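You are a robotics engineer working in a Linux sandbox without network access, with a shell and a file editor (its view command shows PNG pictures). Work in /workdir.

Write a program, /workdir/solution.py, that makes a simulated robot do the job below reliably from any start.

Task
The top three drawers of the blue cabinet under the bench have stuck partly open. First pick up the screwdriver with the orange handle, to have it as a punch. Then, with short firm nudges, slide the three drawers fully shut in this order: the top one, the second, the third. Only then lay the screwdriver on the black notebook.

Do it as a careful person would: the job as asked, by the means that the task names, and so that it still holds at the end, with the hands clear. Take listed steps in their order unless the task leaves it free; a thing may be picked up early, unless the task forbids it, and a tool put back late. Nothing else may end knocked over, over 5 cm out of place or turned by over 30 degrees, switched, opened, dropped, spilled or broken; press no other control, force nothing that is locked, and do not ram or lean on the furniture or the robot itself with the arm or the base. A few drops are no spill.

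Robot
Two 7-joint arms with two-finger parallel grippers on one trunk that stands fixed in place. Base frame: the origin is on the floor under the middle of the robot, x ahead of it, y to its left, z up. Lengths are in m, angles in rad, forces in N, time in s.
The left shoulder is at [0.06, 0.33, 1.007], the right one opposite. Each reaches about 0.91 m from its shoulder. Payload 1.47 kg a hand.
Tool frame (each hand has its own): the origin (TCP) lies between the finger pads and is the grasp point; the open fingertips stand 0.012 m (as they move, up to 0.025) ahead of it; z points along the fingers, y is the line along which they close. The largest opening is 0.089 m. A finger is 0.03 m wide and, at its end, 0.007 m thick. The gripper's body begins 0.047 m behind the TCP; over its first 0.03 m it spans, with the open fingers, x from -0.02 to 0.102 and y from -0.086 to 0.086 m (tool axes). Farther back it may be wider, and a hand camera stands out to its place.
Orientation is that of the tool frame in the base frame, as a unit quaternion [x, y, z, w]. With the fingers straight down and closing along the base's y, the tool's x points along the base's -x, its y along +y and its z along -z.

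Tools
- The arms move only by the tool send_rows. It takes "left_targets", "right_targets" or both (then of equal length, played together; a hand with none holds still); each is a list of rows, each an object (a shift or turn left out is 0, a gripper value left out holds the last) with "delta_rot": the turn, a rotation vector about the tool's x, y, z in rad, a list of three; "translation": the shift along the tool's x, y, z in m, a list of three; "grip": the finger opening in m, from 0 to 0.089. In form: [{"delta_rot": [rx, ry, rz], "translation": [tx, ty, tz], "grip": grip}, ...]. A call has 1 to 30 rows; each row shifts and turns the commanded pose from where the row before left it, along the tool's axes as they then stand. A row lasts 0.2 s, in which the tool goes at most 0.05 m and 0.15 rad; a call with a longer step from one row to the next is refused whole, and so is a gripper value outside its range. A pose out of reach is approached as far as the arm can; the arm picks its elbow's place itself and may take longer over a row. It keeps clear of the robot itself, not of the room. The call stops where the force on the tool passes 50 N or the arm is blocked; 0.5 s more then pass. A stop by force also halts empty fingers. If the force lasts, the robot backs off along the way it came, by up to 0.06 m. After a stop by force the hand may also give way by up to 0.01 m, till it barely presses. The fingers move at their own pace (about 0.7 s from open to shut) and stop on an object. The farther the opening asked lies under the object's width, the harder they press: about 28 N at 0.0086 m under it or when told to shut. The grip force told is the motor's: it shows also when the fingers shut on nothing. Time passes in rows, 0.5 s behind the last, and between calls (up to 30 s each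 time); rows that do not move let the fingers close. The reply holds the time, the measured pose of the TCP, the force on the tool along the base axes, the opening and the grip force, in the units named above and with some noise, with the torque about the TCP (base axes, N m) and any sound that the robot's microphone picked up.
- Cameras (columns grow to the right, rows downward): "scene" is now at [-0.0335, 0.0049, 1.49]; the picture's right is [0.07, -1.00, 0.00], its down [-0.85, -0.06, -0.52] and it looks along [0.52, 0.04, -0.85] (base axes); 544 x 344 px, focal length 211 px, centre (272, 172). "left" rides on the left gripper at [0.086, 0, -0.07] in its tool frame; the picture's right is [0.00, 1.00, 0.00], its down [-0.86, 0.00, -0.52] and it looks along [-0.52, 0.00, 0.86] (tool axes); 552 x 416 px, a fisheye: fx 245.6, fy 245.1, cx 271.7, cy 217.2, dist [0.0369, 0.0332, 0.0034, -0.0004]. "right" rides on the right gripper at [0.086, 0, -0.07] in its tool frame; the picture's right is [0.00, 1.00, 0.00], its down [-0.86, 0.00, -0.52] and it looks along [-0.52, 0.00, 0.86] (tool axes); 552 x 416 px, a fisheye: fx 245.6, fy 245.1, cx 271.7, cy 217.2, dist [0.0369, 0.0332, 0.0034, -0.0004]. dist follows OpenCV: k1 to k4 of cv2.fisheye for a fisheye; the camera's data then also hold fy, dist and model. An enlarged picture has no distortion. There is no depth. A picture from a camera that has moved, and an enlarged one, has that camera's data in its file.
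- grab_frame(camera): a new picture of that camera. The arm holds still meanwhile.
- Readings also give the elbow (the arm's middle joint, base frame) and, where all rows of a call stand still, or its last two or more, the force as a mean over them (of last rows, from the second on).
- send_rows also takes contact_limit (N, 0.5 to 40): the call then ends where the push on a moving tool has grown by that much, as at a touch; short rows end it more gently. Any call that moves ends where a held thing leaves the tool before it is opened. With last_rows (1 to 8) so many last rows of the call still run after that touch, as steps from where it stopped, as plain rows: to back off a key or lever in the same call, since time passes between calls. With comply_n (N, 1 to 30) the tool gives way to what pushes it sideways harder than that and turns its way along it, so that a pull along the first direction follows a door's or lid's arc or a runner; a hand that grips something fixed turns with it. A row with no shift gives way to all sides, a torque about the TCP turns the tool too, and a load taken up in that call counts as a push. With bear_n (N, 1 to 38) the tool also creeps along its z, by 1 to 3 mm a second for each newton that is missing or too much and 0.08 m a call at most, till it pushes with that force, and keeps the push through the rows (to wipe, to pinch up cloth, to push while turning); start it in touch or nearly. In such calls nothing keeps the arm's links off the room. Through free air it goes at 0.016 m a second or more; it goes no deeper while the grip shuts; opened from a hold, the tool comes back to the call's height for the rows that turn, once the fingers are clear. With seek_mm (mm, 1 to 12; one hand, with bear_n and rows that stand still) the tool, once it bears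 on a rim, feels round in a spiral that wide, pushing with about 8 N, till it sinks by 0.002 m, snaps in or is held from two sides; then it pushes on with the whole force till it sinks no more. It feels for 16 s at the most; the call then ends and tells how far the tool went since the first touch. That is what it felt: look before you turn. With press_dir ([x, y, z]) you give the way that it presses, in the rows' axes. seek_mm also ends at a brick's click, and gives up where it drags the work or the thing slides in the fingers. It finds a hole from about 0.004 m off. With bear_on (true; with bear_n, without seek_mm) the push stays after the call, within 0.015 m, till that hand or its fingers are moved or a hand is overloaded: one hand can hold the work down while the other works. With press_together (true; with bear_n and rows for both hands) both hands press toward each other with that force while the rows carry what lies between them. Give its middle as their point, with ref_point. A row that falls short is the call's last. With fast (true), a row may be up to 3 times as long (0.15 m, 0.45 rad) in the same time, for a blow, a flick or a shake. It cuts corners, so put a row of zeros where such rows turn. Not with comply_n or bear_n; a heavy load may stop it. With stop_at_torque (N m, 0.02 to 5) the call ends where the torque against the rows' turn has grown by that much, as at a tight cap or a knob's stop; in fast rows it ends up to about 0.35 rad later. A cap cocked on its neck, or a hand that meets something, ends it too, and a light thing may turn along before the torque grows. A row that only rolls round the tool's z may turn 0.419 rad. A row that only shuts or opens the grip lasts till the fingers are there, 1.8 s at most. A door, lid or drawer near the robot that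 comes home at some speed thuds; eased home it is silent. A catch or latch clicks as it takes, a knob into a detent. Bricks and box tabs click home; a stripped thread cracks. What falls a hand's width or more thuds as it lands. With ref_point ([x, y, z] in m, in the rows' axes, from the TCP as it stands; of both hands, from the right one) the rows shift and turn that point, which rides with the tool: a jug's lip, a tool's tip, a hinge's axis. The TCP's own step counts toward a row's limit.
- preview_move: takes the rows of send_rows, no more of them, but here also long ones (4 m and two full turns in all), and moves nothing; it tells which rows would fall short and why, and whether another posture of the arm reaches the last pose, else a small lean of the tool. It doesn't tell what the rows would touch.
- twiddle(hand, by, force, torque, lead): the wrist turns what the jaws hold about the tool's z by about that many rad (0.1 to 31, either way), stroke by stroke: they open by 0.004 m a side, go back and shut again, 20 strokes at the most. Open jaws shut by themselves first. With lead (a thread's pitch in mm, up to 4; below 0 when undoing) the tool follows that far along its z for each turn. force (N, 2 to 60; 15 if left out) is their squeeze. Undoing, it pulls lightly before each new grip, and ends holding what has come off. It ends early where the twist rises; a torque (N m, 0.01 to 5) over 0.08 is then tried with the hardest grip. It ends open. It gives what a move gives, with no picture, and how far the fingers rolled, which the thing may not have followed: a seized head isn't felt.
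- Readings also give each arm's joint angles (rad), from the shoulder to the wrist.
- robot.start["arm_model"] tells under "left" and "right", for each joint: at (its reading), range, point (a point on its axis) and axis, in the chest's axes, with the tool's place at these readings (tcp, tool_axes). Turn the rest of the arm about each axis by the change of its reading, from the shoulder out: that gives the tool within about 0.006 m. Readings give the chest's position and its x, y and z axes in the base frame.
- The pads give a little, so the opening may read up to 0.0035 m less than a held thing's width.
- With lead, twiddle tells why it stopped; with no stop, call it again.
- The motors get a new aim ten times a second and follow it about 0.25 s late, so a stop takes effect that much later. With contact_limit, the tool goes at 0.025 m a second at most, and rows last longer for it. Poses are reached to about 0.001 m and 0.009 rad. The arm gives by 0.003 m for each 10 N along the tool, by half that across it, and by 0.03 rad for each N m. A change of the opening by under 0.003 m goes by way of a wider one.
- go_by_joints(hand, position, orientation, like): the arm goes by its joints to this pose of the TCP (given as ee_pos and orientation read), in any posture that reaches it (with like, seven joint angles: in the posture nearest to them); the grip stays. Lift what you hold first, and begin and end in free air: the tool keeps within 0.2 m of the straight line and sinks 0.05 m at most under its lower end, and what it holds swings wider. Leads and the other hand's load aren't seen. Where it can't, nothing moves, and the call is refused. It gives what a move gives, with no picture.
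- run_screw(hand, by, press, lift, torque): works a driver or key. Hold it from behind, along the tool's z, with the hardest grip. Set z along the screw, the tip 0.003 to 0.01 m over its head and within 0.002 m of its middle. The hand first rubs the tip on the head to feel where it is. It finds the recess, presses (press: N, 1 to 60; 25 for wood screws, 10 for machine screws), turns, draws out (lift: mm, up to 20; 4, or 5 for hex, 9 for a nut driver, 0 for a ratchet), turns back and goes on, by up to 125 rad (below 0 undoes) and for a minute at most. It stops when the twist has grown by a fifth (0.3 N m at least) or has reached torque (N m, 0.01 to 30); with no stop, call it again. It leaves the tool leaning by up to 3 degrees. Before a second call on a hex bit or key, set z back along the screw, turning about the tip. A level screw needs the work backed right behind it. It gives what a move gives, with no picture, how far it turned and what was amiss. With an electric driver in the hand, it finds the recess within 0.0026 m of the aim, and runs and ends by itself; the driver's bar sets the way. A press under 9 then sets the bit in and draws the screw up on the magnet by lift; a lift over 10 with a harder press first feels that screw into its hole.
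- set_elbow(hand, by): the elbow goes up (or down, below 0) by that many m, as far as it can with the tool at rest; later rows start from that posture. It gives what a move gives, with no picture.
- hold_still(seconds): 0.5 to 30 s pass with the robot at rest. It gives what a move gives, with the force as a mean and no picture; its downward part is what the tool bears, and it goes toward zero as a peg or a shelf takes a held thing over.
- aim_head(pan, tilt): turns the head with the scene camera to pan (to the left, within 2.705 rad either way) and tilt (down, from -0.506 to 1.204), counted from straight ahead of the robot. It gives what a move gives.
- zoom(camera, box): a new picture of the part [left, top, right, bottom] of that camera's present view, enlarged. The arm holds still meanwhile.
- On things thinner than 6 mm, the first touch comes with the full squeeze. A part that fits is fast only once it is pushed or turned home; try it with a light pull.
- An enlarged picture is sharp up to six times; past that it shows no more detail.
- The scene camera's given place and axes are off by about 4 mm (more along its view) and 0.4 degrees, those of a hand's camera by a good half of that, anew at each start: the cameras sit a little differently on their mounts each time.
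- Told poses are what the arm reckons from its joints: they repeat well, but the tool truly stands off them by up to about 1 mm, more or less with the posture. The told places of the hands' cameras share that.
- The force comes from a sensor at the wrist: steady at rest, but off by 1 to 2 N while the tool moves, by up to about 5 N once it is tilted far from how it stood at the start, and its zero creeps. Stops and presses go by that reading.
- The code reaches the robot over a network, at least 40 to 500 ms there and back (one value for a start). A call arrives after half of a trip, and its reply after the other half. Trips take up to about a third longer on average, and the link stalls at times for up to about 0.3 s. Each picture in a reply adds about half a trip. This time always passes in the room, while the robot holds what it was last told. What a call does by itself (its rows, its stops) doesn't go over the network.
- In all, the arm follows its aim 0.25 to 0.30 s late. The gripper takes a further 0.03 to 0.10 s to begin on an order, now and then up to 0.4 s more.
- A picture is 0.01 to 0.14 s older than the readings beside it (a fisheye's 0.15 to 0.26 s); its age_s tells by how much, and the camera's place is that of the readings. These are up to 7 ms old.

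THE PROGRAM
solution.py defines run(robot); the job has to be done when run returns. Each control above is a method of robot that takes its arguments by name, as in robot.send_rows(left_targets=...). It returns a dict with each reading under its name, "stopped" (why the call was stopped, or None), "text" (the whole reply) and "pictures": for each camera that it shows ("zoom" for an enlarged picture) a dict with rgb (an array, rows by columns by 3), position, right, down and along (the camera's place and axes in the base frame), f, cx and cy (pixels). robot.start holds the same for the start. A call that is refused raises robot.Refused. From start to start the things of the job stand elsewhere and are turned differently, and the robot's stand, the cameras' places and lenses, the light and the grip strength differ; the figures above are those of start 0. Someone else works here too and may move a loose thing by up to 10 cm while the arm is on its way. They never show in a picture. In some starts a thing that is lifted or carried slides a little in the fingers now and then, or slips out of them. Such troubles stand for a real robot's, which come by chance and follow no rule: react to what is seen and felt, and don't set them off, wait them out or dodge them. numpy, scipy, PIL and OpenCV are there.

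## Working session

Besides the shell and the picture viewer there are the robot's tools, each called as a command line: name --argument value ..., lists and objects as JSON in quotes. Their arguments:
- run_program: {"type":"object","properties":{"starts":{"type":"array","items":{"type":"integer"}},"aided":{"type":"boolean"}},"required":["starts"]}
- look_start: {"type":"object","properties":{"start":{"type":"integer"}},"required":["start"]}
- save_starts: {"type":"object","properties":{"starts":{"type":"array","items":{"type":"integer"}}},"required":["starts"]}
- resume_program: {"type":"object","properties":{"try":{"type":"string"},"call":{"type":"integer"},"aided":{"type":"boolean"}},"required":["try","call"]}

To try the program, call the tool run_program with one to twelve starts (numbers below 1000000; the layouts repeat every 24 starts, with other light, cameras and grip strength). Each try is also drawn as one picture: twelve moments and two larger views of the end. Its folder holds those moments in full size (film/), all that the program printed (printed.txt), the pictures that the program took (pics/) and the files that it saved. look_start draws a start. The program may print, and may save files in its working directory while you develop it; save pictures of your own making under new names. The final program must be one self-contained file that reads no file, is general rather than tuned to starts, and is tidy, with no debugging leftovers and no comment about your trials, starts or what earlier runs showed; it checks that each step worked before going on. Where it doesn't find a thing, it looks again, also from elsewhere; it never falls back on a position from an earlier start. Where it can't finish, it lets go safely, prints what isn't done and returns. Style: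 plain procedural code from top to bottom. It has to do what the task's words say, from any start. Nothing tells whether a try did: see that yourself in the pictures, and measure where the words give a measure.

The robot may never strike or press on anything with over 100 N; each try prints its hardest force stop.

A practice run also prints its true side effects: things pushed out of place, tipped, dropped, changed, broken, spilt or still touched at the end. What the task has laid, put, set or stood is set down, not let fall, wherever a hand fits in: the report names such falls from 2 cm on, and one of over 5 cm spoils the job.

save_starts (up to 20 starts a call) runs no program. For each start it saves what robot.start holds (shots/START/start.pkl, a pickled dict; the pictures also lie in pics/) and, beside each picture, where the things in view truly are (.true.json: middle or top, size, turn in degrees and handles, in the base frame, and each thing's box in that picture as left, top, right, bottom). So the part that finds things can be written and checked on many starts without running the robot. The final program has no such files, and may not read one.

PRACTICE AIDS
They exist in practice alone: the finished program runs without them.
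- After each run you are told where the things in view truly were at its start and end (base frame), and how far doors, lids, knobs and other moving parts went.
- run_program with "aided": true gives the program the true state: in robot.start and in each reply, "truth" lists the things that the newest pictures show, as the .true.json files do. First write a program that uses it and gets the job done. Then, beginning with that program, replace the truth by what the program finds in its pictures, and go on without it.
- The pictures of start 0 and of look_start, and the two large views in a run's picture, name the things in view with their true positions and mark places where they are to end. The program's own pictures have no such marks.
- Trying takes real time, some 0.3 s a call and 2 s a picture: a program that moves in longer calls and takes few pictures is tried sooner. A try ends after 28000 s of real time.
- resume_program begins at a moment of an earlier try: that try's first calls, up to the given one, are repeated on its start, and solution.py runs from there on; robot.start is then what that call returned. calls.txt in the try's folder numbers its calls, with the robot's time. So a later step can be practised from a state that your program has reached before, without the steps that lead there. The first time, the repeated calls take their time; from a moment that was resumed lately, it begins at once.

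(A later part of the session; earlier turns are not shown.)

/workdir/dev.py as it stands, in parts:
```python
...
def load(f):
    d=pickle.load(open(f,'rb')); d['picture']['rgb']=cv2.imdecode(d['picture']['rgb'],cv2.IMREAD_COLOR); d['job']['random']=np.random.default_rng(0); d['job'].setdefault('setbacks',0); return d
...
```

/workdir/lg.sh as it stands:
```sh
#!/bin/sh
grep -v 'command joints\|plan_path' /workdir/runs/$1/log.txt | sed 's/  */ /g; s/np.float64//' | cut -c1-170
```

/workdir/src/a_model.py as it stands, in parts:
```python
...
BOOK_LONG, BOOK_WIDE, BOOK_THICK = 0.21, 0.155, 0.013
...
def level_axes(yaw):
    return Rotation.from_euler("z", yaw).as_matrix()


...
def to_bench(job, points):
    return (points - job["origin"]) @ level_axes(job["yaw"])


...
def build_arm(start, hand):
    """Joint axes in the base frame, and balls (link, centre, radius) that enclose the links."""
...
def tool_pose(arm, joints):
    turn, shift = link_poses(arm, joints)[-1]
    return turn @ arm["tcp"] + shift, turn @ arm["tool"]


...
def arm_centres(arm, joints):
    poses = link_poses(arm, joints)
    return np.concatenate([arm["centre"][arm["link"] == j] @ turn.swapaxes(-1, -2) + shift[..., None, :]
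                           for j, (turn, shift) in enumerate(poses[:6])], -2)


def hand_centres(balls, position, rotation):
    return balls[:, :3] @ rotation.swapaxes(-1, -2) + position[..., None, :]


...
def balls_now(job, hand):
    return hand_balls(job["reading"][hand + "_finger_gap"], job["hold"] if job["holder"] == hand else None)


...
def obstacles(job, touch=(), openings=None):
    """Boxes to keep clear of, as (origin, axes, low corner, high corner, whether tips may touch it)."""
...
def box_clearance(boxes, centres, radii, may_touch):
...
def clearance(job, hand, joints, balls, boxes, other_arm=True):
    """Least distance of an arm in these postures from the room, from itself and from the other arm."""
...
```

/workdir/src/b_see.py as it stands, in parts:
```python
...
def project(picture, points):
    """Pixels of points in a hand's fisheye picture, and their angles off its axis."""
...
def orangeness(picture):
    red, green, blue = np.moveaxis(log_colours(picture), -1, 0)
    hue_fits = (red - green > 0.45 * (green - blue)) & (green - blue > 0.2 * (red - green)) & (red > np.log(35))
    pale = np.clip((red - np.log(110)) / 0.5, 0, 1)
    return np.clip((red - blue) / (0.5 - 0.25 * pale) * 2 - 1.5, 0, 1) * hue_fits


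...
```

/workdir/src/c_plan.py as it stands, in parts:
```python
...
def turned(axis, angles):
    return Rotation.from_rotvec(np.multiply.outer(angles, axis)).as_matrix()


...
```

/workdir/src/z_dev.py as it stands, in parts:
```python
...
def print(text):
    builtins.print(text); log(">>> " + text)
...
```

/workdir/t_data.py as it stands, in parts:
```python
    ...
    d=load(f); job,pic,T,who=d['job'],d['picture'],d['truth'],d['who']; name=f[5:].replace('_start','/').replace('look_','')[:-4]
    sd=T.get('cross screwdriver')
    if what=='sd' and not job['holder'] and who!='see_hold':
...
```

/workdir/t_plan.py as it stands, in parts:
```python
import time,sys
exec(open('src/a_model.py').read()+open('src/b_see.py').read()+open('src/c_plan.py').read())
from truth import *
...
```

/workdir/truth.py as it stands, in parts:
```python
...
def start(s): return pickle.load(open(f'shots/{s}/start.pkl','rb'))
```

View /workdir/runs/020_start21/film.png

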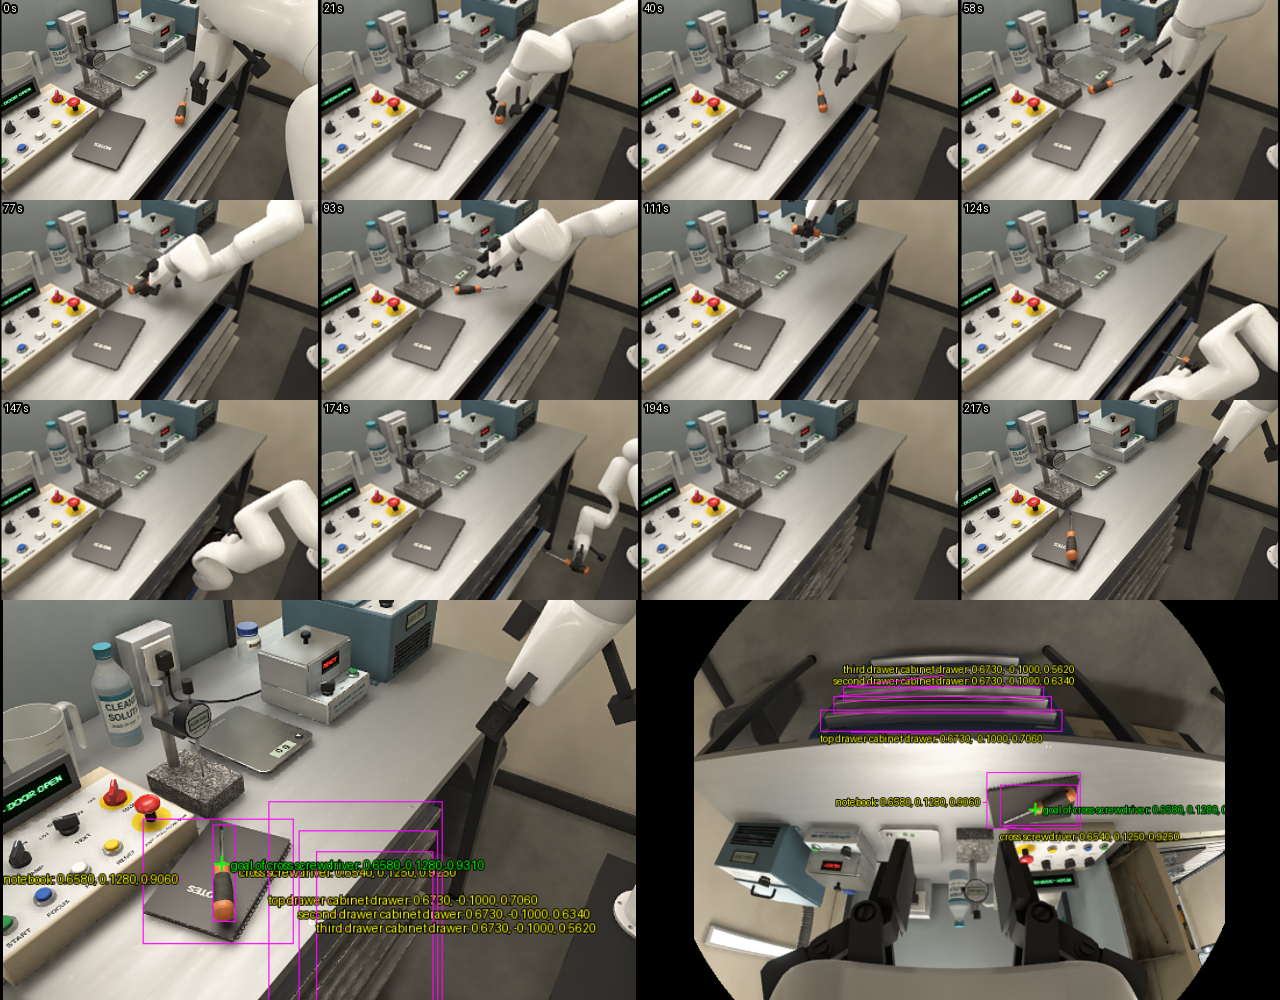

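```bash
cd /workdir && cat dev.py && cat t_data.py && python3 - <<'E'
import pickle,cv2,numpy as np
exec(open('src/a_model.py').read()+open('src/b_see.py').read())
d=pickle.load(open('runs/020_start11/look_031_overview.pkl','rb'))
p=d['picture']; p['rgb']=cv2.imdecode(p['rgb'],1)
t=d['truth']['cross screwdriver']; px=project(p,np.array(t['centre']))[0].astype(int); print(px)
o=orangeness(p)
c=lambda im: cv2.resize(im[max(px[1]-40,0):px[1]+40,max(px[0]-50,0):px[0]+50],None,fx=6,fy=6,interpolation=cv2.INTER_CUBIC)
cv2.imwrite('/tmp/v.png',np.hstack([c(p['rgb'][...,::-1]),c(np.repeat((o*255).astype(np.uint8)[...,None],3,2))]))
E
```

```text
import glob,pickle,sys,time
exec(''.join(open(f'/workdir/src/{n}.py').read() for n in ('a_model','b_see','c_plan')))
np.set_printoptions(precision=3,suppress=True,linewidth=190)
def load(f):
    d=pickle.load(open(f,'rb')); d['picture']['rgb']=cv2.imdecode(d['picture']['rgb'],cv2.IMREAD_COLOR); d['job']['random']=np.random.default_rng(0); d['job'].setdefault('setbacks',0); return d
def overlay(picture,pose,scale=4,box=None):
    img=cv2.resize(picture['rgb'],None,fx=scale,fy=scale,interpolation=cv2.INTER_CUBIC).copy()
    ring = np.linspace(0, 2 * np.pi, 30, endpoint=False)[:, None, None]
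    middle,axis=pose; across=unit(np.cross(axis,picture['position']-middle)); allp=[]
    for o,outl in HANDLE_PARTS:
        along,radius=np.array(outl).T[...,None]
        P=middle+along*axis+radius*(np.cos(ring)*across+np.sin(ring)*np.cross(axis,across))
        px=(project(picture,P)[0].reshape(-1,2)+0.5)*scale-0.5; allp.append(px)
        cv2.polylines(img,[cv2.convexHull(np.round(px).astype(np.int32))],True,(0,255,0) if o else (0,120,255),1,cv2.LINE_AA)
    t=(project(picture,middle+TIP*axis)[0]+0.5)*scale; cv2.circle(img,tuple(int(x) for x in t),5,(255,0,255),1); allp.append(t[None])
    a=np.concatenate(allp); lo=np.maximum(a.min(0)-80,0).astype(int); hi=(a.max(0)+80).astype(int)
    return img[lo[1]:hi[1],lo[0]:hi[0]]
def save(name,img): cv2.imwrite(name,np.ascontiguousarray(img[...,::-1]))
exec(open("dev.py").read())
pat=sys.argv[1]; what=sys.argv[2]
for f in sorted(sum((glob.glob(f'runs/{p}/look*') for p in pat.split(',')),[])):
    d=load(f); job,pic,T,who=d['job'],d['picture'],d['truth'],d['who']; name=f[5:].replace('_start','/').replace('look_','')[:-4]
    sd=T.get('cross screwdriver')
    if what=='sd' and not job['holder'] and who!='see_hold':
        r=find_screwdriver(job,pic)
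        if r is None: print(name,'None',sd and sd['handles'])
        elif sd:
            e=(r[0]-sd['handles'][0])*1000; a=np.degrees(wrap(yaw_of(r[1])-np.radians(sd['yaw'])))
            if len(sys.argv)>3 or np.abs(e).max()>(8 if who=='overview' else 3.5) or abs(a)>(5 if who=='overview' else 2): print(name,e,round(a,1))
        else: print(name,'FALSE',r)
    if what=='open' and who=='overview':
        refine_edge(job,[pic]); r=find_openings(job,pic); t=np.array([T[k+' drawer cabinet drawer']['now'] if k+' drawer cabinet drawer' in T else np.nan for k in DRAWERS])
        if r is None or not np.nanmax(np.abs(r-t))<0.005 or len(sys.argv)>3: print(name,r,t,to_bench(job,pic['position']))
    if what=='book' and who in('overview','lay_on_notebook'):
        r=find_notebook(job,pic); t=T.get('notebook')
        if r is None: print(name,'None')
        elif t:
            e=(r[0]-t['centre'])[:2]*1000; a=(np.degrees(r[1])-t['yaw'])%180-90
            if len(sys.argv)>3 or np.abs(e).max()>(18 if who=='overview' else 6) or abs(a)>4: print(name,e,round(a,1))
        else: print(name,'FALSE',r)
    if what=='hold' and who=='see_hold' and sd:
        p,R=pose_now(job,d['hand']); g,c=np.array(sd['handles'][0]),np.array(sd['centre']); a=unit(c-g)@R; m=(g-p)@R
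        way=np.sign(job['hold'][1][0]); pt=np.arctan2(a[2],way*a[0])+REST_PITCH
        r=find_hold(job,pic,d['hand'],job['hold'])
        if r is None: print(name,'None',m*1000,np.degrees(pt).round())
        else:
            ta=unit(np.array([way*np.cos(pt),a[1],np.sin(pt)])); e=tip_of(r)-tip_of((m,ta))
            print(name,int(way),f'pitch {np.degrees(pt):.0f} err {np.degrees(np.arctan2(r[1][2],way*r[1][0])-pt):.1f}',((r[0]-m)*1000).round(1),f'tip along {e@ta*1000:.1f} across {e@np.cross(ta,[0,way,0])*1000:.1f} side {e[1]*1000:.1f} ({tip_of((m,ta))[1]*1000:.1f})')
[443 207]
```

View /tmp/v.png

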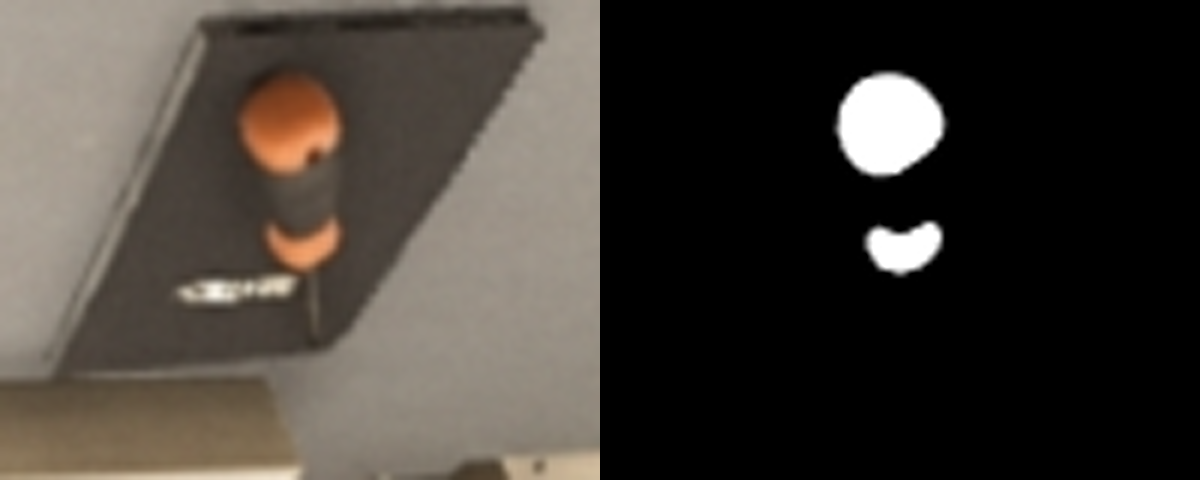

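```bash
cd /workdir && python3 - <<'E'
import glob,pickle
for f in sorted(glob.glob('runs/020_start12/look*')):
    d=pickle.load(open(f,'rb')); t=d['truth'].get('notebook')
    print(f[17:], d['job']['reading']['clock'], t and (t['centre'],t['yaw']))
E
./lg.sh 020_start12 | tail -14
```

```text
look_001_overview.pkl 9.4 ([0.571, 0.101, 0.906], 135.0)
look_002_reach_handle.pkl 17.2 ([0.571, 0.101, 0.906], 135.0)
look_003_reach_handle.pkl 21.8 ([0.571, 0.101, 0.906], 135.0)
look_004_rise_and_look.pkl 30.4 ([0.571, 0.101, 0.906], 135.0)
look_005_reach_handle.pkl 40.1 ([0.571, 0.101, 0.906], 135.0)
look_006_reach_handle.pkl 44.6 ([0.571, 0.101, 0.906], 135.0)
look_007_pick_up.pkl 46.3 ([0.571, 0.101, 0.906], 135.0)
look_008_see_hold.pkl 48.5 ([0.571, 0.101, 0.906], 135.0)
look_009_see_hold.pkl 57.3 ([0.571, 0.101, 0.906], 135.0)
look_010_see_hold.pkl 60.4 ([0.571, 0.101, 0.906], 135.0)
look_011_see_hold.pkl 63.4 ([0.571, 0.101, 0.906], 135.0)
look_012_see_hold.pkl 78.7 ([0.571, 0.101, 0.906], 135.0)
look_013_see_hold.pkl 81.7 ([0.571, 0.101, 0.906], 135.0)
look_014_see_hold.pkl 84.6 ([0.571, 0.101, 0.906], 135.0)
look_015_see_hold.pkl 87.6 ([0.571, 0.101, 0.906], 135.0)
look_016_see_hold.pkl 119.0 ([0.59, 0.104, 0.906], 136.0)
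look_017_see_hold.pkl 121.9 ([0.59, 0.104, 0.906], 136.0)
look_018_see_hold.pkl 124.9 ([0.59, 0.104, 0.906], 136.0)
look_019_see_hold.pkl 127.9 ([0.59, 0.104, 0.906], 136.0)
look_020_see_hold.pkl 130.9 ([0.59, 0.104, 0.906], 136.0)
look_021_overview.pkl 150.3 ([0.59, 0.104, 0.906], 136.0)
look_022_lay_on_notebook.pkl 154.2 ([0.59, 0.104, 0.906], 136.0)
look_023_see_hold.pkl 154.2 ([0.59, 0.104, 0.906], 136.0)
look_024_rise_and_look.pkl 164.1 ([0.59, 0.104, 0.906], 136.0)
look_025_overview.pkl 167.1 ([0.59, 0.104, 0.906], 136.0)
[ 133.8 #20] command right [-0.161 -0.189 0.591] F [3.4, 0.4, -2.0] gap 0.0333 heard: click (0.0s)
[ 137.7 #20] command right [-0.139 -0.189 0.591] F [-3.9, 0.0, -1.7] gap 0.0333 (0.0s)
[ 150.3 #20] travel right cost 0.37 at [-0.144 0.05 1.217] q [ 0.769 -0.548 0.067 1.922 -0.242 1.505 -2.33 ] (1.6s)
[ 150.3 #21] find_notebook [0.11 0.263 0.913] 46 err [-3.354 1.952] 0.2 (1.1s)
[ 150.3 #21] find_openings [0.002 0.001 0.001] eye [-0.248 0.05 1.25 ] origin [ 0.478 -0.157 0. ] yaw 0.20 (0.0s)
[ 154.2 #21] travel right cost 0.49 at [0.054 0.247 1.031] q [ 0.453 0.7 0.523 0.924 -0.308 1.617 -2.549] (0.0s)
[ 154.2 #22] find_notebook [0.112 0.263 0.913] 46 err [-0.908 2.769] -0.2 (1.0s)
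[ 154.2 #23] find_hold mid [-2.237 0. 12.003] pitch 1.9 true mid [-2.061 -0.414 12.137] pitch 1.7 y 0.02 -0.0 -0.0 -0.0 (0.2s)
[ 161.3 #23] command right [0.057 0.248 0.94 ] F [-0.1, -0.1, -0.1] gap 0.0328 stopped in row 15 (0.0s)
[ 164.1 #24] find_screwdriver [0.059 0.25 0.928] 16 err [-0.485 0.737 0. ] 0.1 (0.2s)
[ 167.1 #24] travel right cost 0.14 at [-0.144 0.05 1.217] q [ 0.77 -0.549 0.067 1.923 -0.242 1.506 -2.329] (0.0s)
[ 167.1 #25] find_notebook [0.109 0.264 0.913] 46 err [-3.377 3.121] 0.1 (1.1s)
[ 167.1 #25] find_screwdriver [0.055 0.249 0.928] 16 err [-3.828 0.323 0. ] 0.5 (0.3s)
>>> Done: the three drawers are shut and the screwdriver lies on the notebook.
```

```bash
cd /workdir && sed 's/  */ /g' runs/020_start12/log.txt | awk '{t=$2+0; if ($1 ~ /^\[[0-9]/) t=substr($1,2)+0; if (t>86 && t<120) print}' | cut -c1-200; grep -n . runs/020_start12/calls.txt | sed -n '55,85p' | cut -c1-260; ls runs/020_start12/film
```

```text
[ 87.6 #15] find_hold mid [-3.4 0. 11.918] pitch 2.9 true mid [-2.662 -0.43 12.102] pitch 2.1 y 0.01 -0.0 0.035 0.12 (0.2s)
[ 94.3 #15] command right [-0.116 -0.017 0.747] F [0.1, -0.1, -2.0] gap 0.0333 stopped in row 11 heard: click (0.0s)
[ 95.4 #15] plan_nudges 2 cost 0.66 axis [1. 0. 0.] fingers [ 0.051 0.999 -0. ] hinge load 0.00 (0.2s)
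[ 101.8 #15] command joints right off 0.014 (0.0s)
[ 105.1 #15] command joints right off 0.012 (0.0s)
[ 107.4 #15] command joints right off 0.030 (0.0s)
[ 109.7 #15] command joints right off 0.046 (0.0s)
[ 112.1 #15] command joints right off 0.051 (0.0s)
[ 114.6 #15] command joints right off 0.011 (0.0s)
[ 116.4 #15] command joints right off 0.014 (0.0s)
[ 118.0 #15] command joints right off 0.021 (0.0s)
[ 119.0 #15] command joints right off 0.003 (0.0s)
[ 119.0 #15] travel right cost 0.66 at [-0.279 -0.192 0.593] q [-0.569 1.458 -0.358 1.953 0.929 1.717 1.162] (5.0s)
[ 119.0 #16] find_hold mid [-5.057 0. 13.515] pitch 1.7 true mid [-1.92 -0.368 11.81 ] pitch 2.5 y 0.01 -0.0 -0.0 0.12 (0.2s)
55:55 84.6 s send_rows
56:56 84.8 s grab_frame
57:57 86.0 s send_rows
58:58 87.6 s send_rows
59:59 87.8 s grab_frame
60:60 89.0 s send_rows
61:61 90.5 s send_rows
62:62 91.5 s send_rows
63:63 94.3 s send_rows
64:64 95.4 s send_rows
65:65 101.8 s go_by_joints
66:66 105.1 s go_by_joints
67:67 107.4 s go_by_joints
68:68 109.7 s go_by_joints
69:69 112.1 s go_by_joints
70:70 114.6 s go_by_joints
71:71 116.4 s go_by_joints
72:72 118.0 s go_by_joints
73:73 119.0 s go_by_joints
74:74 119.2 s grab_frame
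75:75 120.4 s send_rows
76:76 121.9 s send_rows
77:77 122.1 s grab_frame
78:78 123.4 s send_rows
79:79 124.9 s send_rows
80:80 125.1 s grab_frame
81:81 126.4 s send_rows
82:82 127.9 s send_rows
83:83 128.1 s grab_frame
84:84 129.4 s send_rows
85:85 130.9 s send_rows
00_0s.png
01_13s.png
02_30s.png
03_45s.png
04_57s.png
05_70s.png
06_88s.png
07_102s.png
08_115s.png
09_129s.png
10_156s.png
11_167s.png
```

View /workdir/runs/020_start12/film.png

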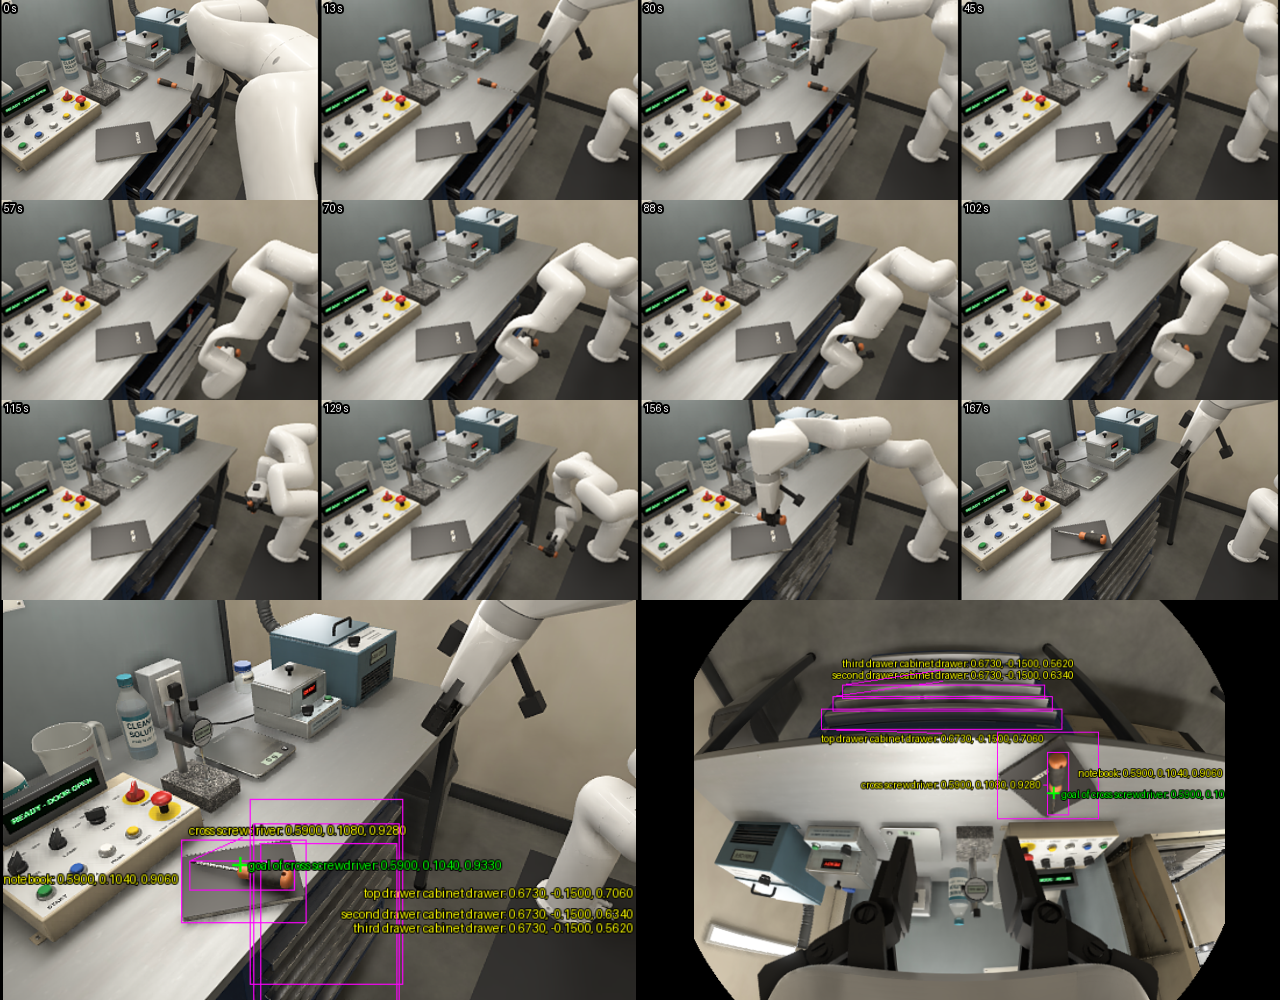

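```bash
cd /workdir && cat > solution.py <<'E'
def run(robot):
    s = robot.start
    print("Q", s["right_joint angles"], s["right_ee_pos"], s["right_contact_force"])
    r = robot.grab_frame(camera="scene")
    print([(t["name"], t["centre"]) for t in r.get("truth", []) if t["name"] == "notebook"])
E
```

```text
(no output)
```

resume_program --try "runs/020_start12" --call 65 --aided true

```text
start 12: the program ran to its end; ended at 102 s after 1 calls; force stops 0; side effects: screwdriver is still touched; picture: runs/021_start12/film.png
truly, at the start (base frame, m): cross screwdriver middle [0.581, -0.298, 0.915], turned -173.0 degrees; top drawer cabinet drawer middle [0.593, -0.15, 0.706], slid to 0.08 (shut 0.0, open 0.375); second drawer cabinet drawer middle [0.573, -0.15, 0.634], slid to 0.1 (shut 0.0, open 0.375); third drawer cabinet drawer middle [0.553, -0.15, 0.562], slid to 0.12 (shut 0.0, open 0.375); notebook middle [0.571, 0.101, 0.906], turned 135.0 degrees
truly, at the end (base frame, m): cross screwdriver middle [0.349, -0.184, 0.702], turned 20.0 degrees; top drawer cabinet drawer middle [0.673, -0.15, 0.706], slid to -0.0 (shut 0.0, open 0.375); second drawer cabinet drawer middle [0.673, -0.15, 0.634], slid to -0.0 (shut 0.0, open 0.375); third drawer cabinet drawer middle [0.553, -0.15, 0.562], slid to 0.12 (shut 0.0, open 0.375); notebook middle [0.571, 0.101, 0.906], turned 135.0 degrees; magnifying glass middle [0.611, -0.15, 0.703], turned -90.0 degrees; marker pen middle [0.601, -0.35, 0.702], turned -70.0 degrees; hex key middle [0.6, 0.05, 0.696], turned -80.0 degrees; masking tape middle [0.565, 0.03, 0.562], turned -90.0 degrees
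truly, parts that move: top drawer cabinet drawer slides from 0 (shut) to 375 (open) mm: 80 at the start, 0 to 80 on the way, -0 at the end; second drawer cabinet drawer slides from 0 (shut) to 375 (open) mm: 100 at the start, -0 to 100 on the way, -0 at the end; third drawer cabinet drawer slides from 0 (shut) to 375 (open) mm: 120 at the start, 120 to 120 on the way, 120 at the end; gauge plunger slides from 0 (shut) to 25 (open) mm: -0 at the start, -0 to -0 on the way, -0 at the end; emergency stop slides from 0 (shut) to 8 (open) mm: 0 at the start, 0 to 0 on the way, 0 at the end; bath timer dial turns from 0 (shut) to 90 (open) degrees: 0 at the start, 0 to 0 on the way, 0 at the end; bath start button slides from 0 (shut) to 4 (open) mm: -0 at the start, -0 to -0 on the way, -0 at the end; extractor switch turns from 0 (shut) to 90 (open) degrees: 0 at the start, 0 to 0 on the way, 0 at the end
Q [1.072, 0.632, -0.059, 2.232, -0.578, 1.335, -2.255] [0.2973, -0.1919, 0.7315] [2.8, 0.3, -2.6]
[('notebook', [0.571, 0.101, 0.906])]
```

resume_program --try "runs/020_start12" --call 66 --aided true

```text
start 12: the program ran to its end; ended at 105 s after 1 calls; force stops 0; side effects: screwdriver is still touched; picture: runs/022_start12/film.png
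truly, at the start (base frame, m): cross screwdriver middle [0.581, -0.298, 0.915], turned -173.0 degrees; top drawer cabinet drawer middle [0.593, -0.15, 0.706], slid to 0.08 (shut 0.0, open 0.375); second drawer cabinet drawer middle [0.573, -0.15, 0.634], slid to 0.1 (shut 0.0, open 0.375); third drawer cabinet drawer middle [0.553, -0.15, 0.562], slid to 0.12 (shut 0.0, open 0.375); notebook middle [0.571, 0.101, 0.906], turned 135.0 degrees
truly, at the end (base frame, m): cross screwdriver middle [0.328, 0.064, 1.075], turned -156.0 degrees; top drawer cabinet drawer middle [0.673, -0.15, 0.706], slid to -0.0 (shut 0.0, open 0.375); second drawer cabinet drawer middle [0.673, -0.15, 0.634], slid to -0.0 (shut 0.0, open 0.375); third drawer cabinet drawer middle [0.553, -0.15, 0.562], slid to 0.12 (shut 0.0, open 0.375); notebook middle [0.59, 0.104, 0.906], turned 136.0 degrees; emergency stop middle [0.8, 0.084, 0.984], slid to 0.0 (shut 0.0, open 0.008); reset button middle [0.795, 0.164, 0.962], slid to -0.0 (shut 0.0, open 0.004)
truly, parts that move: top drawer cabinet drawer slides from 0 (shut) to 375 (open) mm: 80 at the start, -0 to 80 on the way, -0 at the end; second drawer cabinet drawer slides from 0 (shut) to 375 (open) mm: 100 at the start, -0 to 100 on the way, -0 at the end; third drawer cabinet drawer slides from 0 (shut) to 375 (open) mm: 120 at the start, 120 to 120 on the way, 120 at the end; fourth drawer cabinet drawer slides from 0 (shut) to 375 (open) mm: 0 at the start, 0 to 0 on the way, 0 at the end; emergency stop slides from 0 (shut) to 8 (open) mm: 0 at the start, 0 to 0 on the way, 0 at the end; reset button slides from 0 (shut) to 4 (open) mm: -0 at the start, -0 to -0 on the way, -0 at the end
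Q [-0.115, -0.133, 0.67, 2.042, 1.061, 1.164, -0.335] [0.3847, 0.0794, 1.0895] [1.3, 0.2, -1.5]
[('notebook', [0.59, 0.104, 0.906])]
```

resume_program --try "runs/020_start12" --call 67 --aided true

```text
start 12: the program ran to its end; ended at 108 s after 1 calls; force stops 0; side effects: screwdriver is still touched; picture: runs/023_start12/film.png
truly, at the start (base frame, m): cross screwdriver middle [0.581, -0.298, 0.915], turned -173.0 degrees; top drawer cabinet drawer middle [0.593, -0.15, 0.706], slid to 0.08 (shut 0.0, open 0.375); second drawer cabinet drawer middle [0.573, -0.15, 0.634], slid to 0.1 (shut 0.0, open 0.375); third drawer cabinet drawer middle [0.553, -0.15, 0.562], slid to 0.12 (shut 0.0, open 0.375); notebook middle [0.571, 0.101, 0.906], turned 135.0 degrees
truly, at the end (base frame, m): cross screwdriver middle [0.396, -0.092, 1.388], turned -178.0 degrees; top drawer cabinet drawer middle [0.673, -0.15, 0.706], slid to -0.0 (shut 0.0, open 0.375); second drawer cabinet drawer middle [0.673, -0.15, 0.634], slid to -0.0 (shut 0.0, open 0.375); third drawer cabinet drawer middle [0.553, -0.15, 0.562], slid to 0.12 (shut 0.0, open 0.375); notebook middle [0.59, 0.104, 0.906], turned 136.0 degrees
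truly, parts that move: top drawer cabinet drawer slides from 0 (shut) to 375 (open) mm: 80 at the start, -0 to 80 on the way, -0 at the end; second drawer cabinet drawer slides from 0 (shut) to 375 (open) mm: 100 at the start, -0 to 100 on the way, -0 at the end; third drawer cabinet drawer slides from 0 (shut) to 375 (open) mm: 120 at the start, 120 to 120 on the way, 120 at the end; fourth drawer cabinet drawer slides from 0 (shut) to 375 (open) mm: 0 at the start, 0 to 0 on the way, 0 at the end; emergency stop slides from 0 (shut) to 8 (open) mm: 0 at the start, 0 to 0 on the way, 0 at the end; reset button slides from 0 (shut) to 4 (open) mm: -0 at the start, -0 to -0 on the way, -0 at the end
Q [-0.653, -0.611, 0.407, 1.656, 1.295, 1.443, -0.449] [0.426, -0.0988, 1.4396] [1.9, 0.1, -0.8]
[('notebook', [0.59, 0.104, 0.906])]
```

resume_program --try "runs/020_start12" --call 68 --aided true

```text
start 12: the program ran to its end; ended at 110 s after 1 calls; force stops 0; side effects: screwdriver is still touched; picture: runs/024_start12/film.png
truly, at the start (base frame, m): cross screwdriver middle [0.581, -0.298, 0.915], turned -173.0 degrees; top drawer cabinet drawer middle [0.593, -0.15, 0.706], slid to 0.08 (shut 0.0, open 0.375); second drawer cabinet drawer middle [0.573, -0.15, 0.634], slid to 0.1 (shut 0.0, open 0.375); third drawer cabinet drawer middle [0.553, -0.15, 0.562], slid to 0.12 (shut 0.0, open 0.375); notebook middle [0.571, 0.101, 0.906], turned 135.0 degrees
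truly, at the end (base frame, m): cross screwdriver middle [0.395, -0.417, 1.327], turned 159.0 degrees; top drawer cabinet drawer middle [0.673, -0.15, 0.706], slid to -0.0 (shut 0.0, open 0.375); second drawer cabinet drawer middle [0.673, -0.15, 0.634], slid to -0.0 (shut 0.0, open 0.375); third drawer cabinet drawer middle [0.553, -0.15, 0.562], slid to 0.12 (shut 0.0, open 0.375); notebook middle [0.59, 0.104, 0.906], turned 136.0 degrees
truly, parts that move: top drawer cabinet drawer slides from 0 (shut) to 375 (open) mm: 80 at the start, -0 to 80 on the way, -0 at the end; second drawer cabinet drawer slides from 0 (shut) to 375 (open) mm: 100 at the start, -0 to 100 on the way, -0 at the end; third drawer cabinet drawer slides from 0 (shut) to 375 (open) mm: 120 at the start, 120 to 120 on the way, 120 at the end; fourth drawer cabinet drawer slides from 0 (shut) to 375 (open) mm: 0 at the start, 0 to 0 on the way, 0 at the end; emergency stop slides from 0 (shut) to 8 (open) mm: 0 at the start, 0 to 0 on the way, 0 at the end; reset button slides from 0 (shut) to 4 (open) mm: -0 at the start, -0 to -0 on the way, -0 at the end
Q [-1.121, -0.492, 0.159, 1.672, 1.035, 1.674, -0.579] [0.427, -0.4364, 1.3732] [0.5, 0.3, -0.9]
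[('notebook', [0.59, 0.104, 0.906])]
```

```bash
cd /workdir && cat > /tmp/t1.py <<'E'
exec(open("dev.py").read())
d=load('runs/020_start12/look_015_see_hold.pkl'); job=d['job']; job['openings']=np.array([0,0,.12])
a=np.array([1.072, 0.632, -0.059, 2.232, -0.578, 1.335, -2.255]); b=np.array([-0.115, -0.133, 0.67, 2.042, 1.061, 1.164, -0.335])
arm=job['arms']['right']; balls=balls_now(job,'right'); print('book',job['book'],np.degrees(job['book'][1]), to_bench(job,job['book'][0]))
tb=(np.array([0.571,0.101,0.913]),level_axes(np.radians(45)),np.array([-BOOK_LONG/2,-BOOK_WIDE/2,-BOOK_THICK]),np.array([BOOK_LONG/2,BOOK_WIDE/2,0]),False)
for t in np.linspace(0,1,26):
    q=a+t*(b-a); p,R=tool_pose(arm,q)
    c=np.concatenate([arm_centres(arm,q),hand_centres(balls,p,R)]); r=np.concatenate([arm['radius'],balls[:,3]])
    dd=[box_clearance([tb],c[i:i+1],r[i:i+1],0) for i in range(len(r))]; i=int(np.argmin(dd))
    print(f'{t:.2f}',p,'all',f'{clearance(job,"right",q,balls,obstacles(job)):.3f}','book',f'{dd[i]:.3f}',i,len(arm['radius']),c[i], balls[i-len(arm['radius'])] if i>=len(arm['radius']) else arm['link'][i])
E
python3 /tmp/t1.py
```

```text
book (array([0.569, 0.102, 0.913]), np.float64(0.7826722810630918)) 44.843818446792106 [0.092 0.259 0.913]
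0.00 [ 0.297 -0.192  0.731] all 0.045 book 0.112 20 28 [ 0.312 -0.003  0.914] 4
0.04 [ 0.289 -0.183  0.733] all 0.054 book 0.108 20 28 [ 0.321 -0.007  0.926] 4
0.08 [ 0.281 -0.173  0.736] all 0.053 book 0.106 25 28 [0.297 0.035 0.867] 5
0.12 [ 0.275 -0.161  0.74 ] all 0.054 book 0.092 25 28 [0.309 0.037 0.883] 5
0.16 [ 0.27  -0.148  0.745] all 0.058 book 0.079 25 28 [0.321 0.037 0.9  ] 5
0.20 [ 0.266 -0.135  0.751] all 0.057 book 0.069 25 28 [0.332 0.036 0.917] 5
0.24 [ 0.264 -0.121  0.759] all 0.056 book 0.061 25 28 [0.344 0.034 0.934] 5
0.28 [ 0.263 -0.106  0.768] all 0.056 book 0.057 25 28 [0.356 0.031 0.951] 5
0.32 [ 0.263 -0.091  0.779] all 0.058 book 0.058 25 28 [0.367 0.028 0.969] 5
0.36 [ 0.265 -0.076  0.79 ] all 0.061 book 0.064 25 28 [0.377 0.023 0.987] 5
0.40 [ 0.268 -0.061  0.803] all 0.061 book 0.073 44 28 [0.377 0.018 0.911] [ 0.     0.048 -0.165  0.018  0.   ]
0.44 [ 0.272 -0.047  0.817] all 0.066 book 0.069 44 28 [0.388 0.015 0.928] [ 0.     0.048 -0.165  0.018  0.   ]
0.48 [ 0.278 -0.033  0.833] all 0.061 book 0.069 44 28 [0.399 0.01  0.946] [ 0.     0.048 -0.165  0.018  0.   ]
0.52 [ 0.284 -0.019  0.849] all 0.055 book 0.075 44 28 [0.409 0.005 0.964] [ 0.     0.048 -0.165  0.018  0.   ]
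0.56 [ 0.291 -0.006  0.866] all 0.056 book 0.081 45 28 [ 0.378 -0.006  0.971] [ 0.     0.02  -0.135  0.04   0.   ]
0.60 [0.298 0.006 0.884] all 0.062 book 0.082 46 28 [ 0.372 -0.003  0.957] [ 0.     0.025 -0.1    0.036  0.   ]
0.64 [0.307 0.017 0.903] all 0.069 book 0.084 48 28 [0.37  0.007 0.922] [ 0.     0.045 -0.05   0.02   0.   ]
0.68 [0.315 0.027 0.923] all 0.070 book 0.081 48 28 [0.377 0.009 0.941] [ 0.     0.045 -0.05   0.02   0.   ]
0.72 [0.324 0.037 0.943] all 0.076 book 0.082 48 28 [0.384 0.011 0.96 ] [ 0.     0.045 -0.05   0.02   0.   ]
0.76 [0.333 0.045 0.964] all 0.076 book 0.088 48 28 [0.39  0.012 0.978] [ 0.     0.045 -0.05   0.02   0.   ]
0.80 [0.342 0.053 0.985] all 0.080 book 0.095 54 28 [0.352 0.08  0.982] [ 0.026 -0.     0.011  0.018  1.   ]
0.84 [0.351 0.06  1.006] all 0.088 book 0.100 53 28 [0.362 0.067 0.987] [0.008 0.016 0.014 0.01  1.   ]
0.88 [0.36  0.066 1.027] all 0.099 book 0.109 53 28 [0.37  0.072 1.008] [0.008 0.016 0.014 0.01  1.   ]
0.92 [0.369 0.071 1.048] all 0.112 book 0.122 53 28 [0.379 0.077 1.029] [0.008 0.016 0.014 0.01  1.   ]
0.96 [0.377 0.076 1.069] all 0.113 book 0.137 53 28 [0.387 0.081 1.049] [0.008 0.016 0.014 0.01  1.   ]
1.00 [0.385 0.08  1.089] all 0.109 book 0.154 53 28 [0.394 0.085 1.07 ] [0.008 0.016 0.014 0.01  1.   ]
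```

```bash
cd /workdir && cat src/a_model.py > solution.py && cat >> solution.py <<'E'
def run(robot):
    arm = build_arm(robot.start, "right") if "arm_model" in robot.start else ARM
    a = np.array(robot.start["right_joint angles"]); b = np.array([-0.115, -0.133, 0.67, 2.042, 1.061, 1.164, -0.335])
    for t in np.linspace(0.1, 1, 10):
        q = a + t * (b - a); p, R = tool_pose(arm, q)
        r = robot.go_by_joints(hand="right", position=p.tolist(), orientation=Rotation.from_matrix(R).as_quat().tolist(), like=q.tolist())
        g = robot.grab_frame(camera="scene")
        print(round(t, 1), r["clock"], np.round(np.array(r["right_joint angles"]) - q, 3), r["right_contact_force"], [(t["centre"]) for t in g.get("truth", []) if t["name"] == "notebook"])
E
python3 - <<'E'
import pickle,numpy as np,sys
d=pickle.load(open('/workdir/runs/020_start12/look_015_see_hold.pkl','rb'))
arm=d['job']['arms']['right']
np.set_printoptions(threshold=sys.maxsize,precision=9)
open('/workdir/solution.py','a').write('\nfrom numpy import array\nARM = '+repr(arm)+'\n')
E
```

```text
(no output)
```

resume_program --try "runs/020_start12" --call 65 --aided true

```text
start 12: the program ran to its end; ended at 117 s after 20 calls; force stops 0; side effects: screwdriver is still touched; picture: runs/025_start12/film.png
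truly, at the start (base frame, m): cross screwdriver middle [0.581, -0.298, 0.915], turned -173.0 degrees; top drawer cabinet drawer middle [0.593, -0.15, 0.706], slid to 0.08 (shut 0.0, open 0.375); second drawer cabinet drawer middle [0.573, -0.15, 0.634], slid to 0.1 (shut 0.0, open 0.375); third drawer cabinet drawer middle [0.553, -0.15, 0.562], slid to 0.12 (shut 0.0, open 0.375); notebook middle [0.571, 0.101, 0.906], turned 135.0 degrees
truly, at the end (base frame, m): cross screwdriver middle [0.33, 0.065, 1.074], turned -156.0 degrees; top drawer cabinet drawer middle [0.673, -0.15, 0.706], slid to -0.0 (shut 0.0, open 0.375); second drawer cabinet drawer middle [0.673, -0.15, 0.634], slid to -0.0 (shut 0.0, open 0.375); third drawer cabinet drawer middle [0.553, -0.15, 0.562], slid to 0.12 (shut 0.0, open 0.375); notebook middle [0.571, 0.101, 0.906], turned 135.0 degrees; emergency stop middle [0.8, 0.084, 0.984], slid to 0.0 (shut 0.0, open 0.008); reset button middle [0.795, 0.164, 0.962], slid to -0.0 (shut 0.0, open 0.004)
truly, parts that move: top drawer cabinet drawer slides from 0 (shut) to 375 (open) mm: 80 at the start, -0 to 80 on the way, -0 at the end; second drawer cabinet drawer slides from 0 (shut) to 375 (open) mm: 100 at the start, -0 to 100 on the way, -0 at the end; third drawer cabinet drawer slides from 0 (shut) to 375 (open) mm: 120 at the start, 120 to 120 on the way, 120 at the end; fourth drawer cabinet drawer slides from 0 (shut) to 375 (open) mm: 0 at the start, 0 to 0 on the way, 0 at the end; emergency stop slides from 0 (shut) to 8 (open) mm: 0 at the start, 0 to 0 on the way, 0 at the end; reset button slides from 0 (shut) to 4 (open) mm: -0 at the start, -0 to -0 on the way, -0 at the end
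0.1 102.9 [ 0.035 -0.002 -0.035  0.002  0.016 -0.007 -0.016] [2.3, 0.2, -2.9] [[0.571, 0.101, 0.906]]
0.2 104.4 [-0.018  0.001  0.021  0.    -0.01   0.003  0.01 ] [1.4, -0.2, -2.1] [[0.571, 0.101, 0.906]]
0.3 105.8 [-0.027  0.006  0.028 -0.006 -0.01   0.004  0.009] [1.2, 0.0, -2.3] [[0.571, 0.101, 0.906]]
0.4 107.3 [ 0.049 -0.003 -0.053 -0.001  0.016  0.002 -0.019] [1.3, 0.2, -2.1] [[0.571, 0.101, 0.906]]
0.5 108.7 [-0.006  0.001  0.003  0.003  0.003 -0.003 -0.004] [1.3, -0.2, -1.9] [[0.571, 0.101, 0.906]]
0.6 110.2 [ 0.08  -0.004 -0.087 -0.003  0.017  0.009 -0.014] [1.1, -0.4, -1.9] [[0.571, 0.101, 0.906]]
0.7 111.6 [ 0.002  0.005 -0.001 -0.003 -0.     0.001  0.002] [1.1, -0.1, -1.5] [[0.571, 0.101, 0.906]]
0.8 113.2 [ 0.098  0.004 -0.096 -0.007 -0.005  0.005  0.003] [0.8, -0.1, -1.8] [[0.571, 0.101, 0.906]]
0.9 114.8 [ 0.197  0.005 -0.192  0.    -0.012 -0.01   0.007] [1.6, -0.2, -1.3] [[0.571, 0.101, 0.906]]
1.0 116.4 [ 0.01   0.007 -0.007 -0.007 -0.01  -0.002  0.005] [1.5, -0.1, -1.4] [[0.571, 0.101, 0.906]]
```

```bash
cd /workdir && sed -i 's/for t in np.linspace(0.1, 1, 10):/for t in (1.0,):/; s/print(round(t, 1), r\["clock"\]/print(r["text"][:600]); print(round(t, 1), r["clock"]/' solution.py && grep -n 'for t in' solution.py
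```

```text
294:    for t in (1.0,):
298:        print(r["text"][:600]); print(round(t, 1), r["clock"], np.round(np.array(r["right_joint angles"]) - q, 3), r["right_contact_force"], [(t["centre"]) for t in g.get("truth", []) if t["name"] == "notebook"])
```

resume_program --try "runs/020_start12" --call 65 --aided true

```text
start 12: the program ran to its end; ended at 104 s after 2 calls; force stops 1, the hardest at 50 N; side effects: screwdriver is still touched; picture: runs/026_start12/film.png
truly, at the start (base frame, m): cross screwdriver middle [0.581, -0.298, 0.915], turned -173.0 degrees; top drawer cabinet drawer middle [0.593, -0.15, 0.706], slid to 0.08 (shut 0.0, open 0.375); second drawer cabinet drawer middle [0.573, -0.15, 0.634], slid to 0.1 (shut 0.0, open 0.375); third drawer cabinet drawer middle [0.553, -0.15, 0.562], slid to 0.12 (shut 0.0, open 0.375); notebook middle [0.571, 0.101, 0.906], turned 135.0 degrees
truly, at the end (base frame, m): cross screwdriver middle [0.295, -0.122, 0.763], turned -44.0 degrees; top drawer cabinet drawer middle [0.673, -0.15, 0.706], slid to -0.0 (shut 0.0, open 0.375); second drawer cabinet drawer middle [0.673, -0.15, 0.634], slid to -0.0 (shut 0.0, open 0.375); third drawer cabinet drawer middle [0.553, -0.15, 0.562], slid to 0.12 (shut 0.0, open 0.375); notebook middle [0.591, 0.105, 0.906], turned 135.0 degrees; masking tape middle [0.565, 0.03, 0.562], turned -90.0 degrees
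truly, parts that move: top drawer cabinet drawer slides from 0 (shut) to 375 (open) mm: 80 at the start, -0 to 80 on the way, -0 at the end; second drawer cabinet drawer slides from 0 (shut) to 375 (open) mm: 100 at the start, -0 to 100 on the way, -0 at the end; third drawer cabinet drawer slides from 0 (shut) to 375 (open) mm: 120 at the start, 120 to 120 on the way, 120 at the end; fourth drawer cabinet drawer slides from 0 (shut) to 375 (open) mm: 0 at the start, 0 to 0 on the way, 0 at the end
clock: 103.8
left_ee_pos: [0.2504, 0.6595, 1.22]
left_orientation: [0.392, 0.92, -0.002, 0.0]
left_contact_force: [-0.3, 0.0, 0.2]
left_torque: [-0.01, -0.06, 0.01]
left_finger_gap: 0.0887
left_grasp_force: 0.1
left_joint angles: [-0.185, -0.269, -0.668, 1.504, -0.171, 1.85, 1.456]
left_elbow: [0.017, 0.355, 1.3001]
right_ee_pos: [0.2628, -0.0779, 0.7878]
right_orientation: [0.261, 0.83, -0.382, -0.312]
right_contact_force: [2.4, 0.2, -3.5]
right_torque: [-0.12, 0.47, -0.17]
right_finger_gap: 0.0333
right_grasp_force: 21.2
right_joint angles: [0.604, 0.67, 0.185, 1.838, 0.084, 1.656, -1.759]
r
1.0 103.8 [ 0.719  0.803 -0.485 -0.204 -0.977  0.492 -1.424] [2.4, 0.2, -3.5] [[0.591, 0.105, 0.906]]
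```

```bash
cd /workdir && ls runs/026_start12/film runs/022_start12/film; cat runs/026_start12/printed.txt | tail -5; cat > /tmp/t2.py <<'E'
exec(open("dev.py").read())
d=load('runs/020_start12/look_015_see_hold.pkl'); job=d['job']; job['openings']=np.array([0,0,.12])
a=np.array([1.072, 0.632, -0.059, 2.232, -0.578, 1.335, -2.255]); b=np.array([-0.115, -0.133, 0.67, 2.042, 1.061, 1.164, -0.335])
s=np.array([0.604, 0.67, 0.185, 1.838, 0.084, 1.656, -1.759])
arm=job['arms']['right']; balls=balls_now(job,'right')
ps,Rs=tool_pose(arm,s); print(ps,Rs[:,2],'clear',clearance(job,"right",s,balls,obstacles(job)))
pa,Ra=tool_pose(arm,a); pb,Rb=tool_pose(arm,b)
tot=Rotation.from_matrix(Ra.T@Rb).as_rotvec(); print('total turn',np.linalg.norm(tot))
for t in np.linspace(0,1,21):
    q=a+t*(b-a); p,R=tool_pose(arm,q); Rl=Ra@turned(tot,t); pl=pa+t*(pb-pa)
    print(f'{t:.2f} jointline dp {np.linalg.norm(p-ps):.3f} dR {Rotation.from_matrix(R.T@Rs).magnitude():.3f}   cart dp {np.linalg.norm(pl-ps):.3f} dR {Rotation.from_matrix(Rl.T@Rs).magnitude():.3f}', R[:,2])
E
python3 /tmp/t2.py
```

```text
runs/022_start12/film:
00_95s.png
01_95s.png
02_102s.png
03_102s.png
04_102s.png
05_102s.png
06_105s.png
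07_105s.png
08_105s.png
09_105s.png
10_105s.png
11_105s.png

runs/026_start12/film:
00_95s.png
01_95s.png
02_102s.png
03_102s.png
04_102s.png
05_102s.png
06_104s.png
07_104s.png
08_104s.png
09_104s.png
10_104s.png
11_104s.png
right_finger_gap: 0.0333
right_grasp_force: 21.2
right_joint angles: [0.604, 0.67, 0.185, 1.838, 0.084, 1.656, -1.759]
r
1.0 103.8 [ 0.719  0.803 -0.485 -0.204 -0.977  0.492 -1.424] [2.4, 0.2, -3.5] [[0.591, 0.105, 0.906]]
[ 0.262 -0.078  0.787] [-0.717 -0.472 -0.513] clear -0.01807921749400207
total turn 3.1282380698289947
0.00 jointline dp 0.132 dR 1.148   cart dp 0.132 dR 1.148 [ 0.093 -0.898 -0.43 ]
0.05 jointline dp 0.119 dR 0.991   cart dp 0.115 dR 0.994 [-0.006 -0.868 -0.496]
0.10 jointline dp 0.103 dR 0.839   cart dp 0.099 dR 0.840 [-0.101 -0.823 -0.559]
0.15 jointline dp 0.086 dR 0.694   cart dp 0.088 dR 0.688 [-0.189 -0.764 -0.617]
0.20 jointline dp 0.068 dR 0.565   cart dp 0.081 dR 0.537 [-0.268 -0.692 -0.67 ]
0.25 jointline dp 0.047 dR 0.463   cart dp 0.080 dR 0.391 [-0.338 -0.61  -0.717]
0.30 jointline dp 0.025 dR 0.408   cart dp 0.086 dR 0.257 [-0.397 -0.519 -0.757]
0.35 jointline dp 0.003 dR 0.418   cart dp 0.097 dR 0.167 [-0.445 -0.421 -0.79 ]
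0.40 jointline dp 0.024 dR 0.485   cart dp 0.112 dR 0.197 [-0.482 -0.318 -0.816]
0.45 jointline dp 0.050 dR 0.590   cart dp 0.129 dR 0.314 [-0.507 -0.211 -0.835]
0.50 jointline dp 0.077 dR 0.714   cart dp 0.147 dR 0.455 [-0.521 -0.104 -0.847]
0.55 jointline dp 0.105 dR 0.846   cart dp 0.167 dR 0.604 [-0.524  0.003 -0.851]
0.60 jointline dp 0.133 dR 0.982   cart dp 0.188 dR 0.755 [-0.517  0.109 -0.849]
0.65 jointline dp 0.162 dR 1.119   cart dp 0.209 dR 0.908 [-0.501  0.21  -0.839]
0.70 jointline dp 0.191 dR 1.254   cart dp 0.230 dR 1.063 [-0.476  0.307 -0.824]
0.75 jointline dp 0.221 dR 1.387   cart dp 0.251 dR 1.217 [-0.445  0.399 -0.802]
0.80 jointline dp 0.250 dR 1.517   cart dp 0.273 dR 1.372 [-0.407  0.484 -0.775]
0.85 jointline dp 0.279 dR 1.643   cart dp 0.295 dR 1.528 [-0.364  0.562 -0.743]
0.90 jointline dp 0.307 dR 1.765   cart dp 0.317 dR 1.683 [-0.317  0.632 -0.707]
0.95 jointline dp 0.335 dR 1.882   cart dp 0.339 dR 1.838 [-0.267  0.695 -0.667]
1.00 jointline dp 0.362 dR 1.994   cart dp 0.362 dR 1.994 [-0.216  0.751 -0.624]
```

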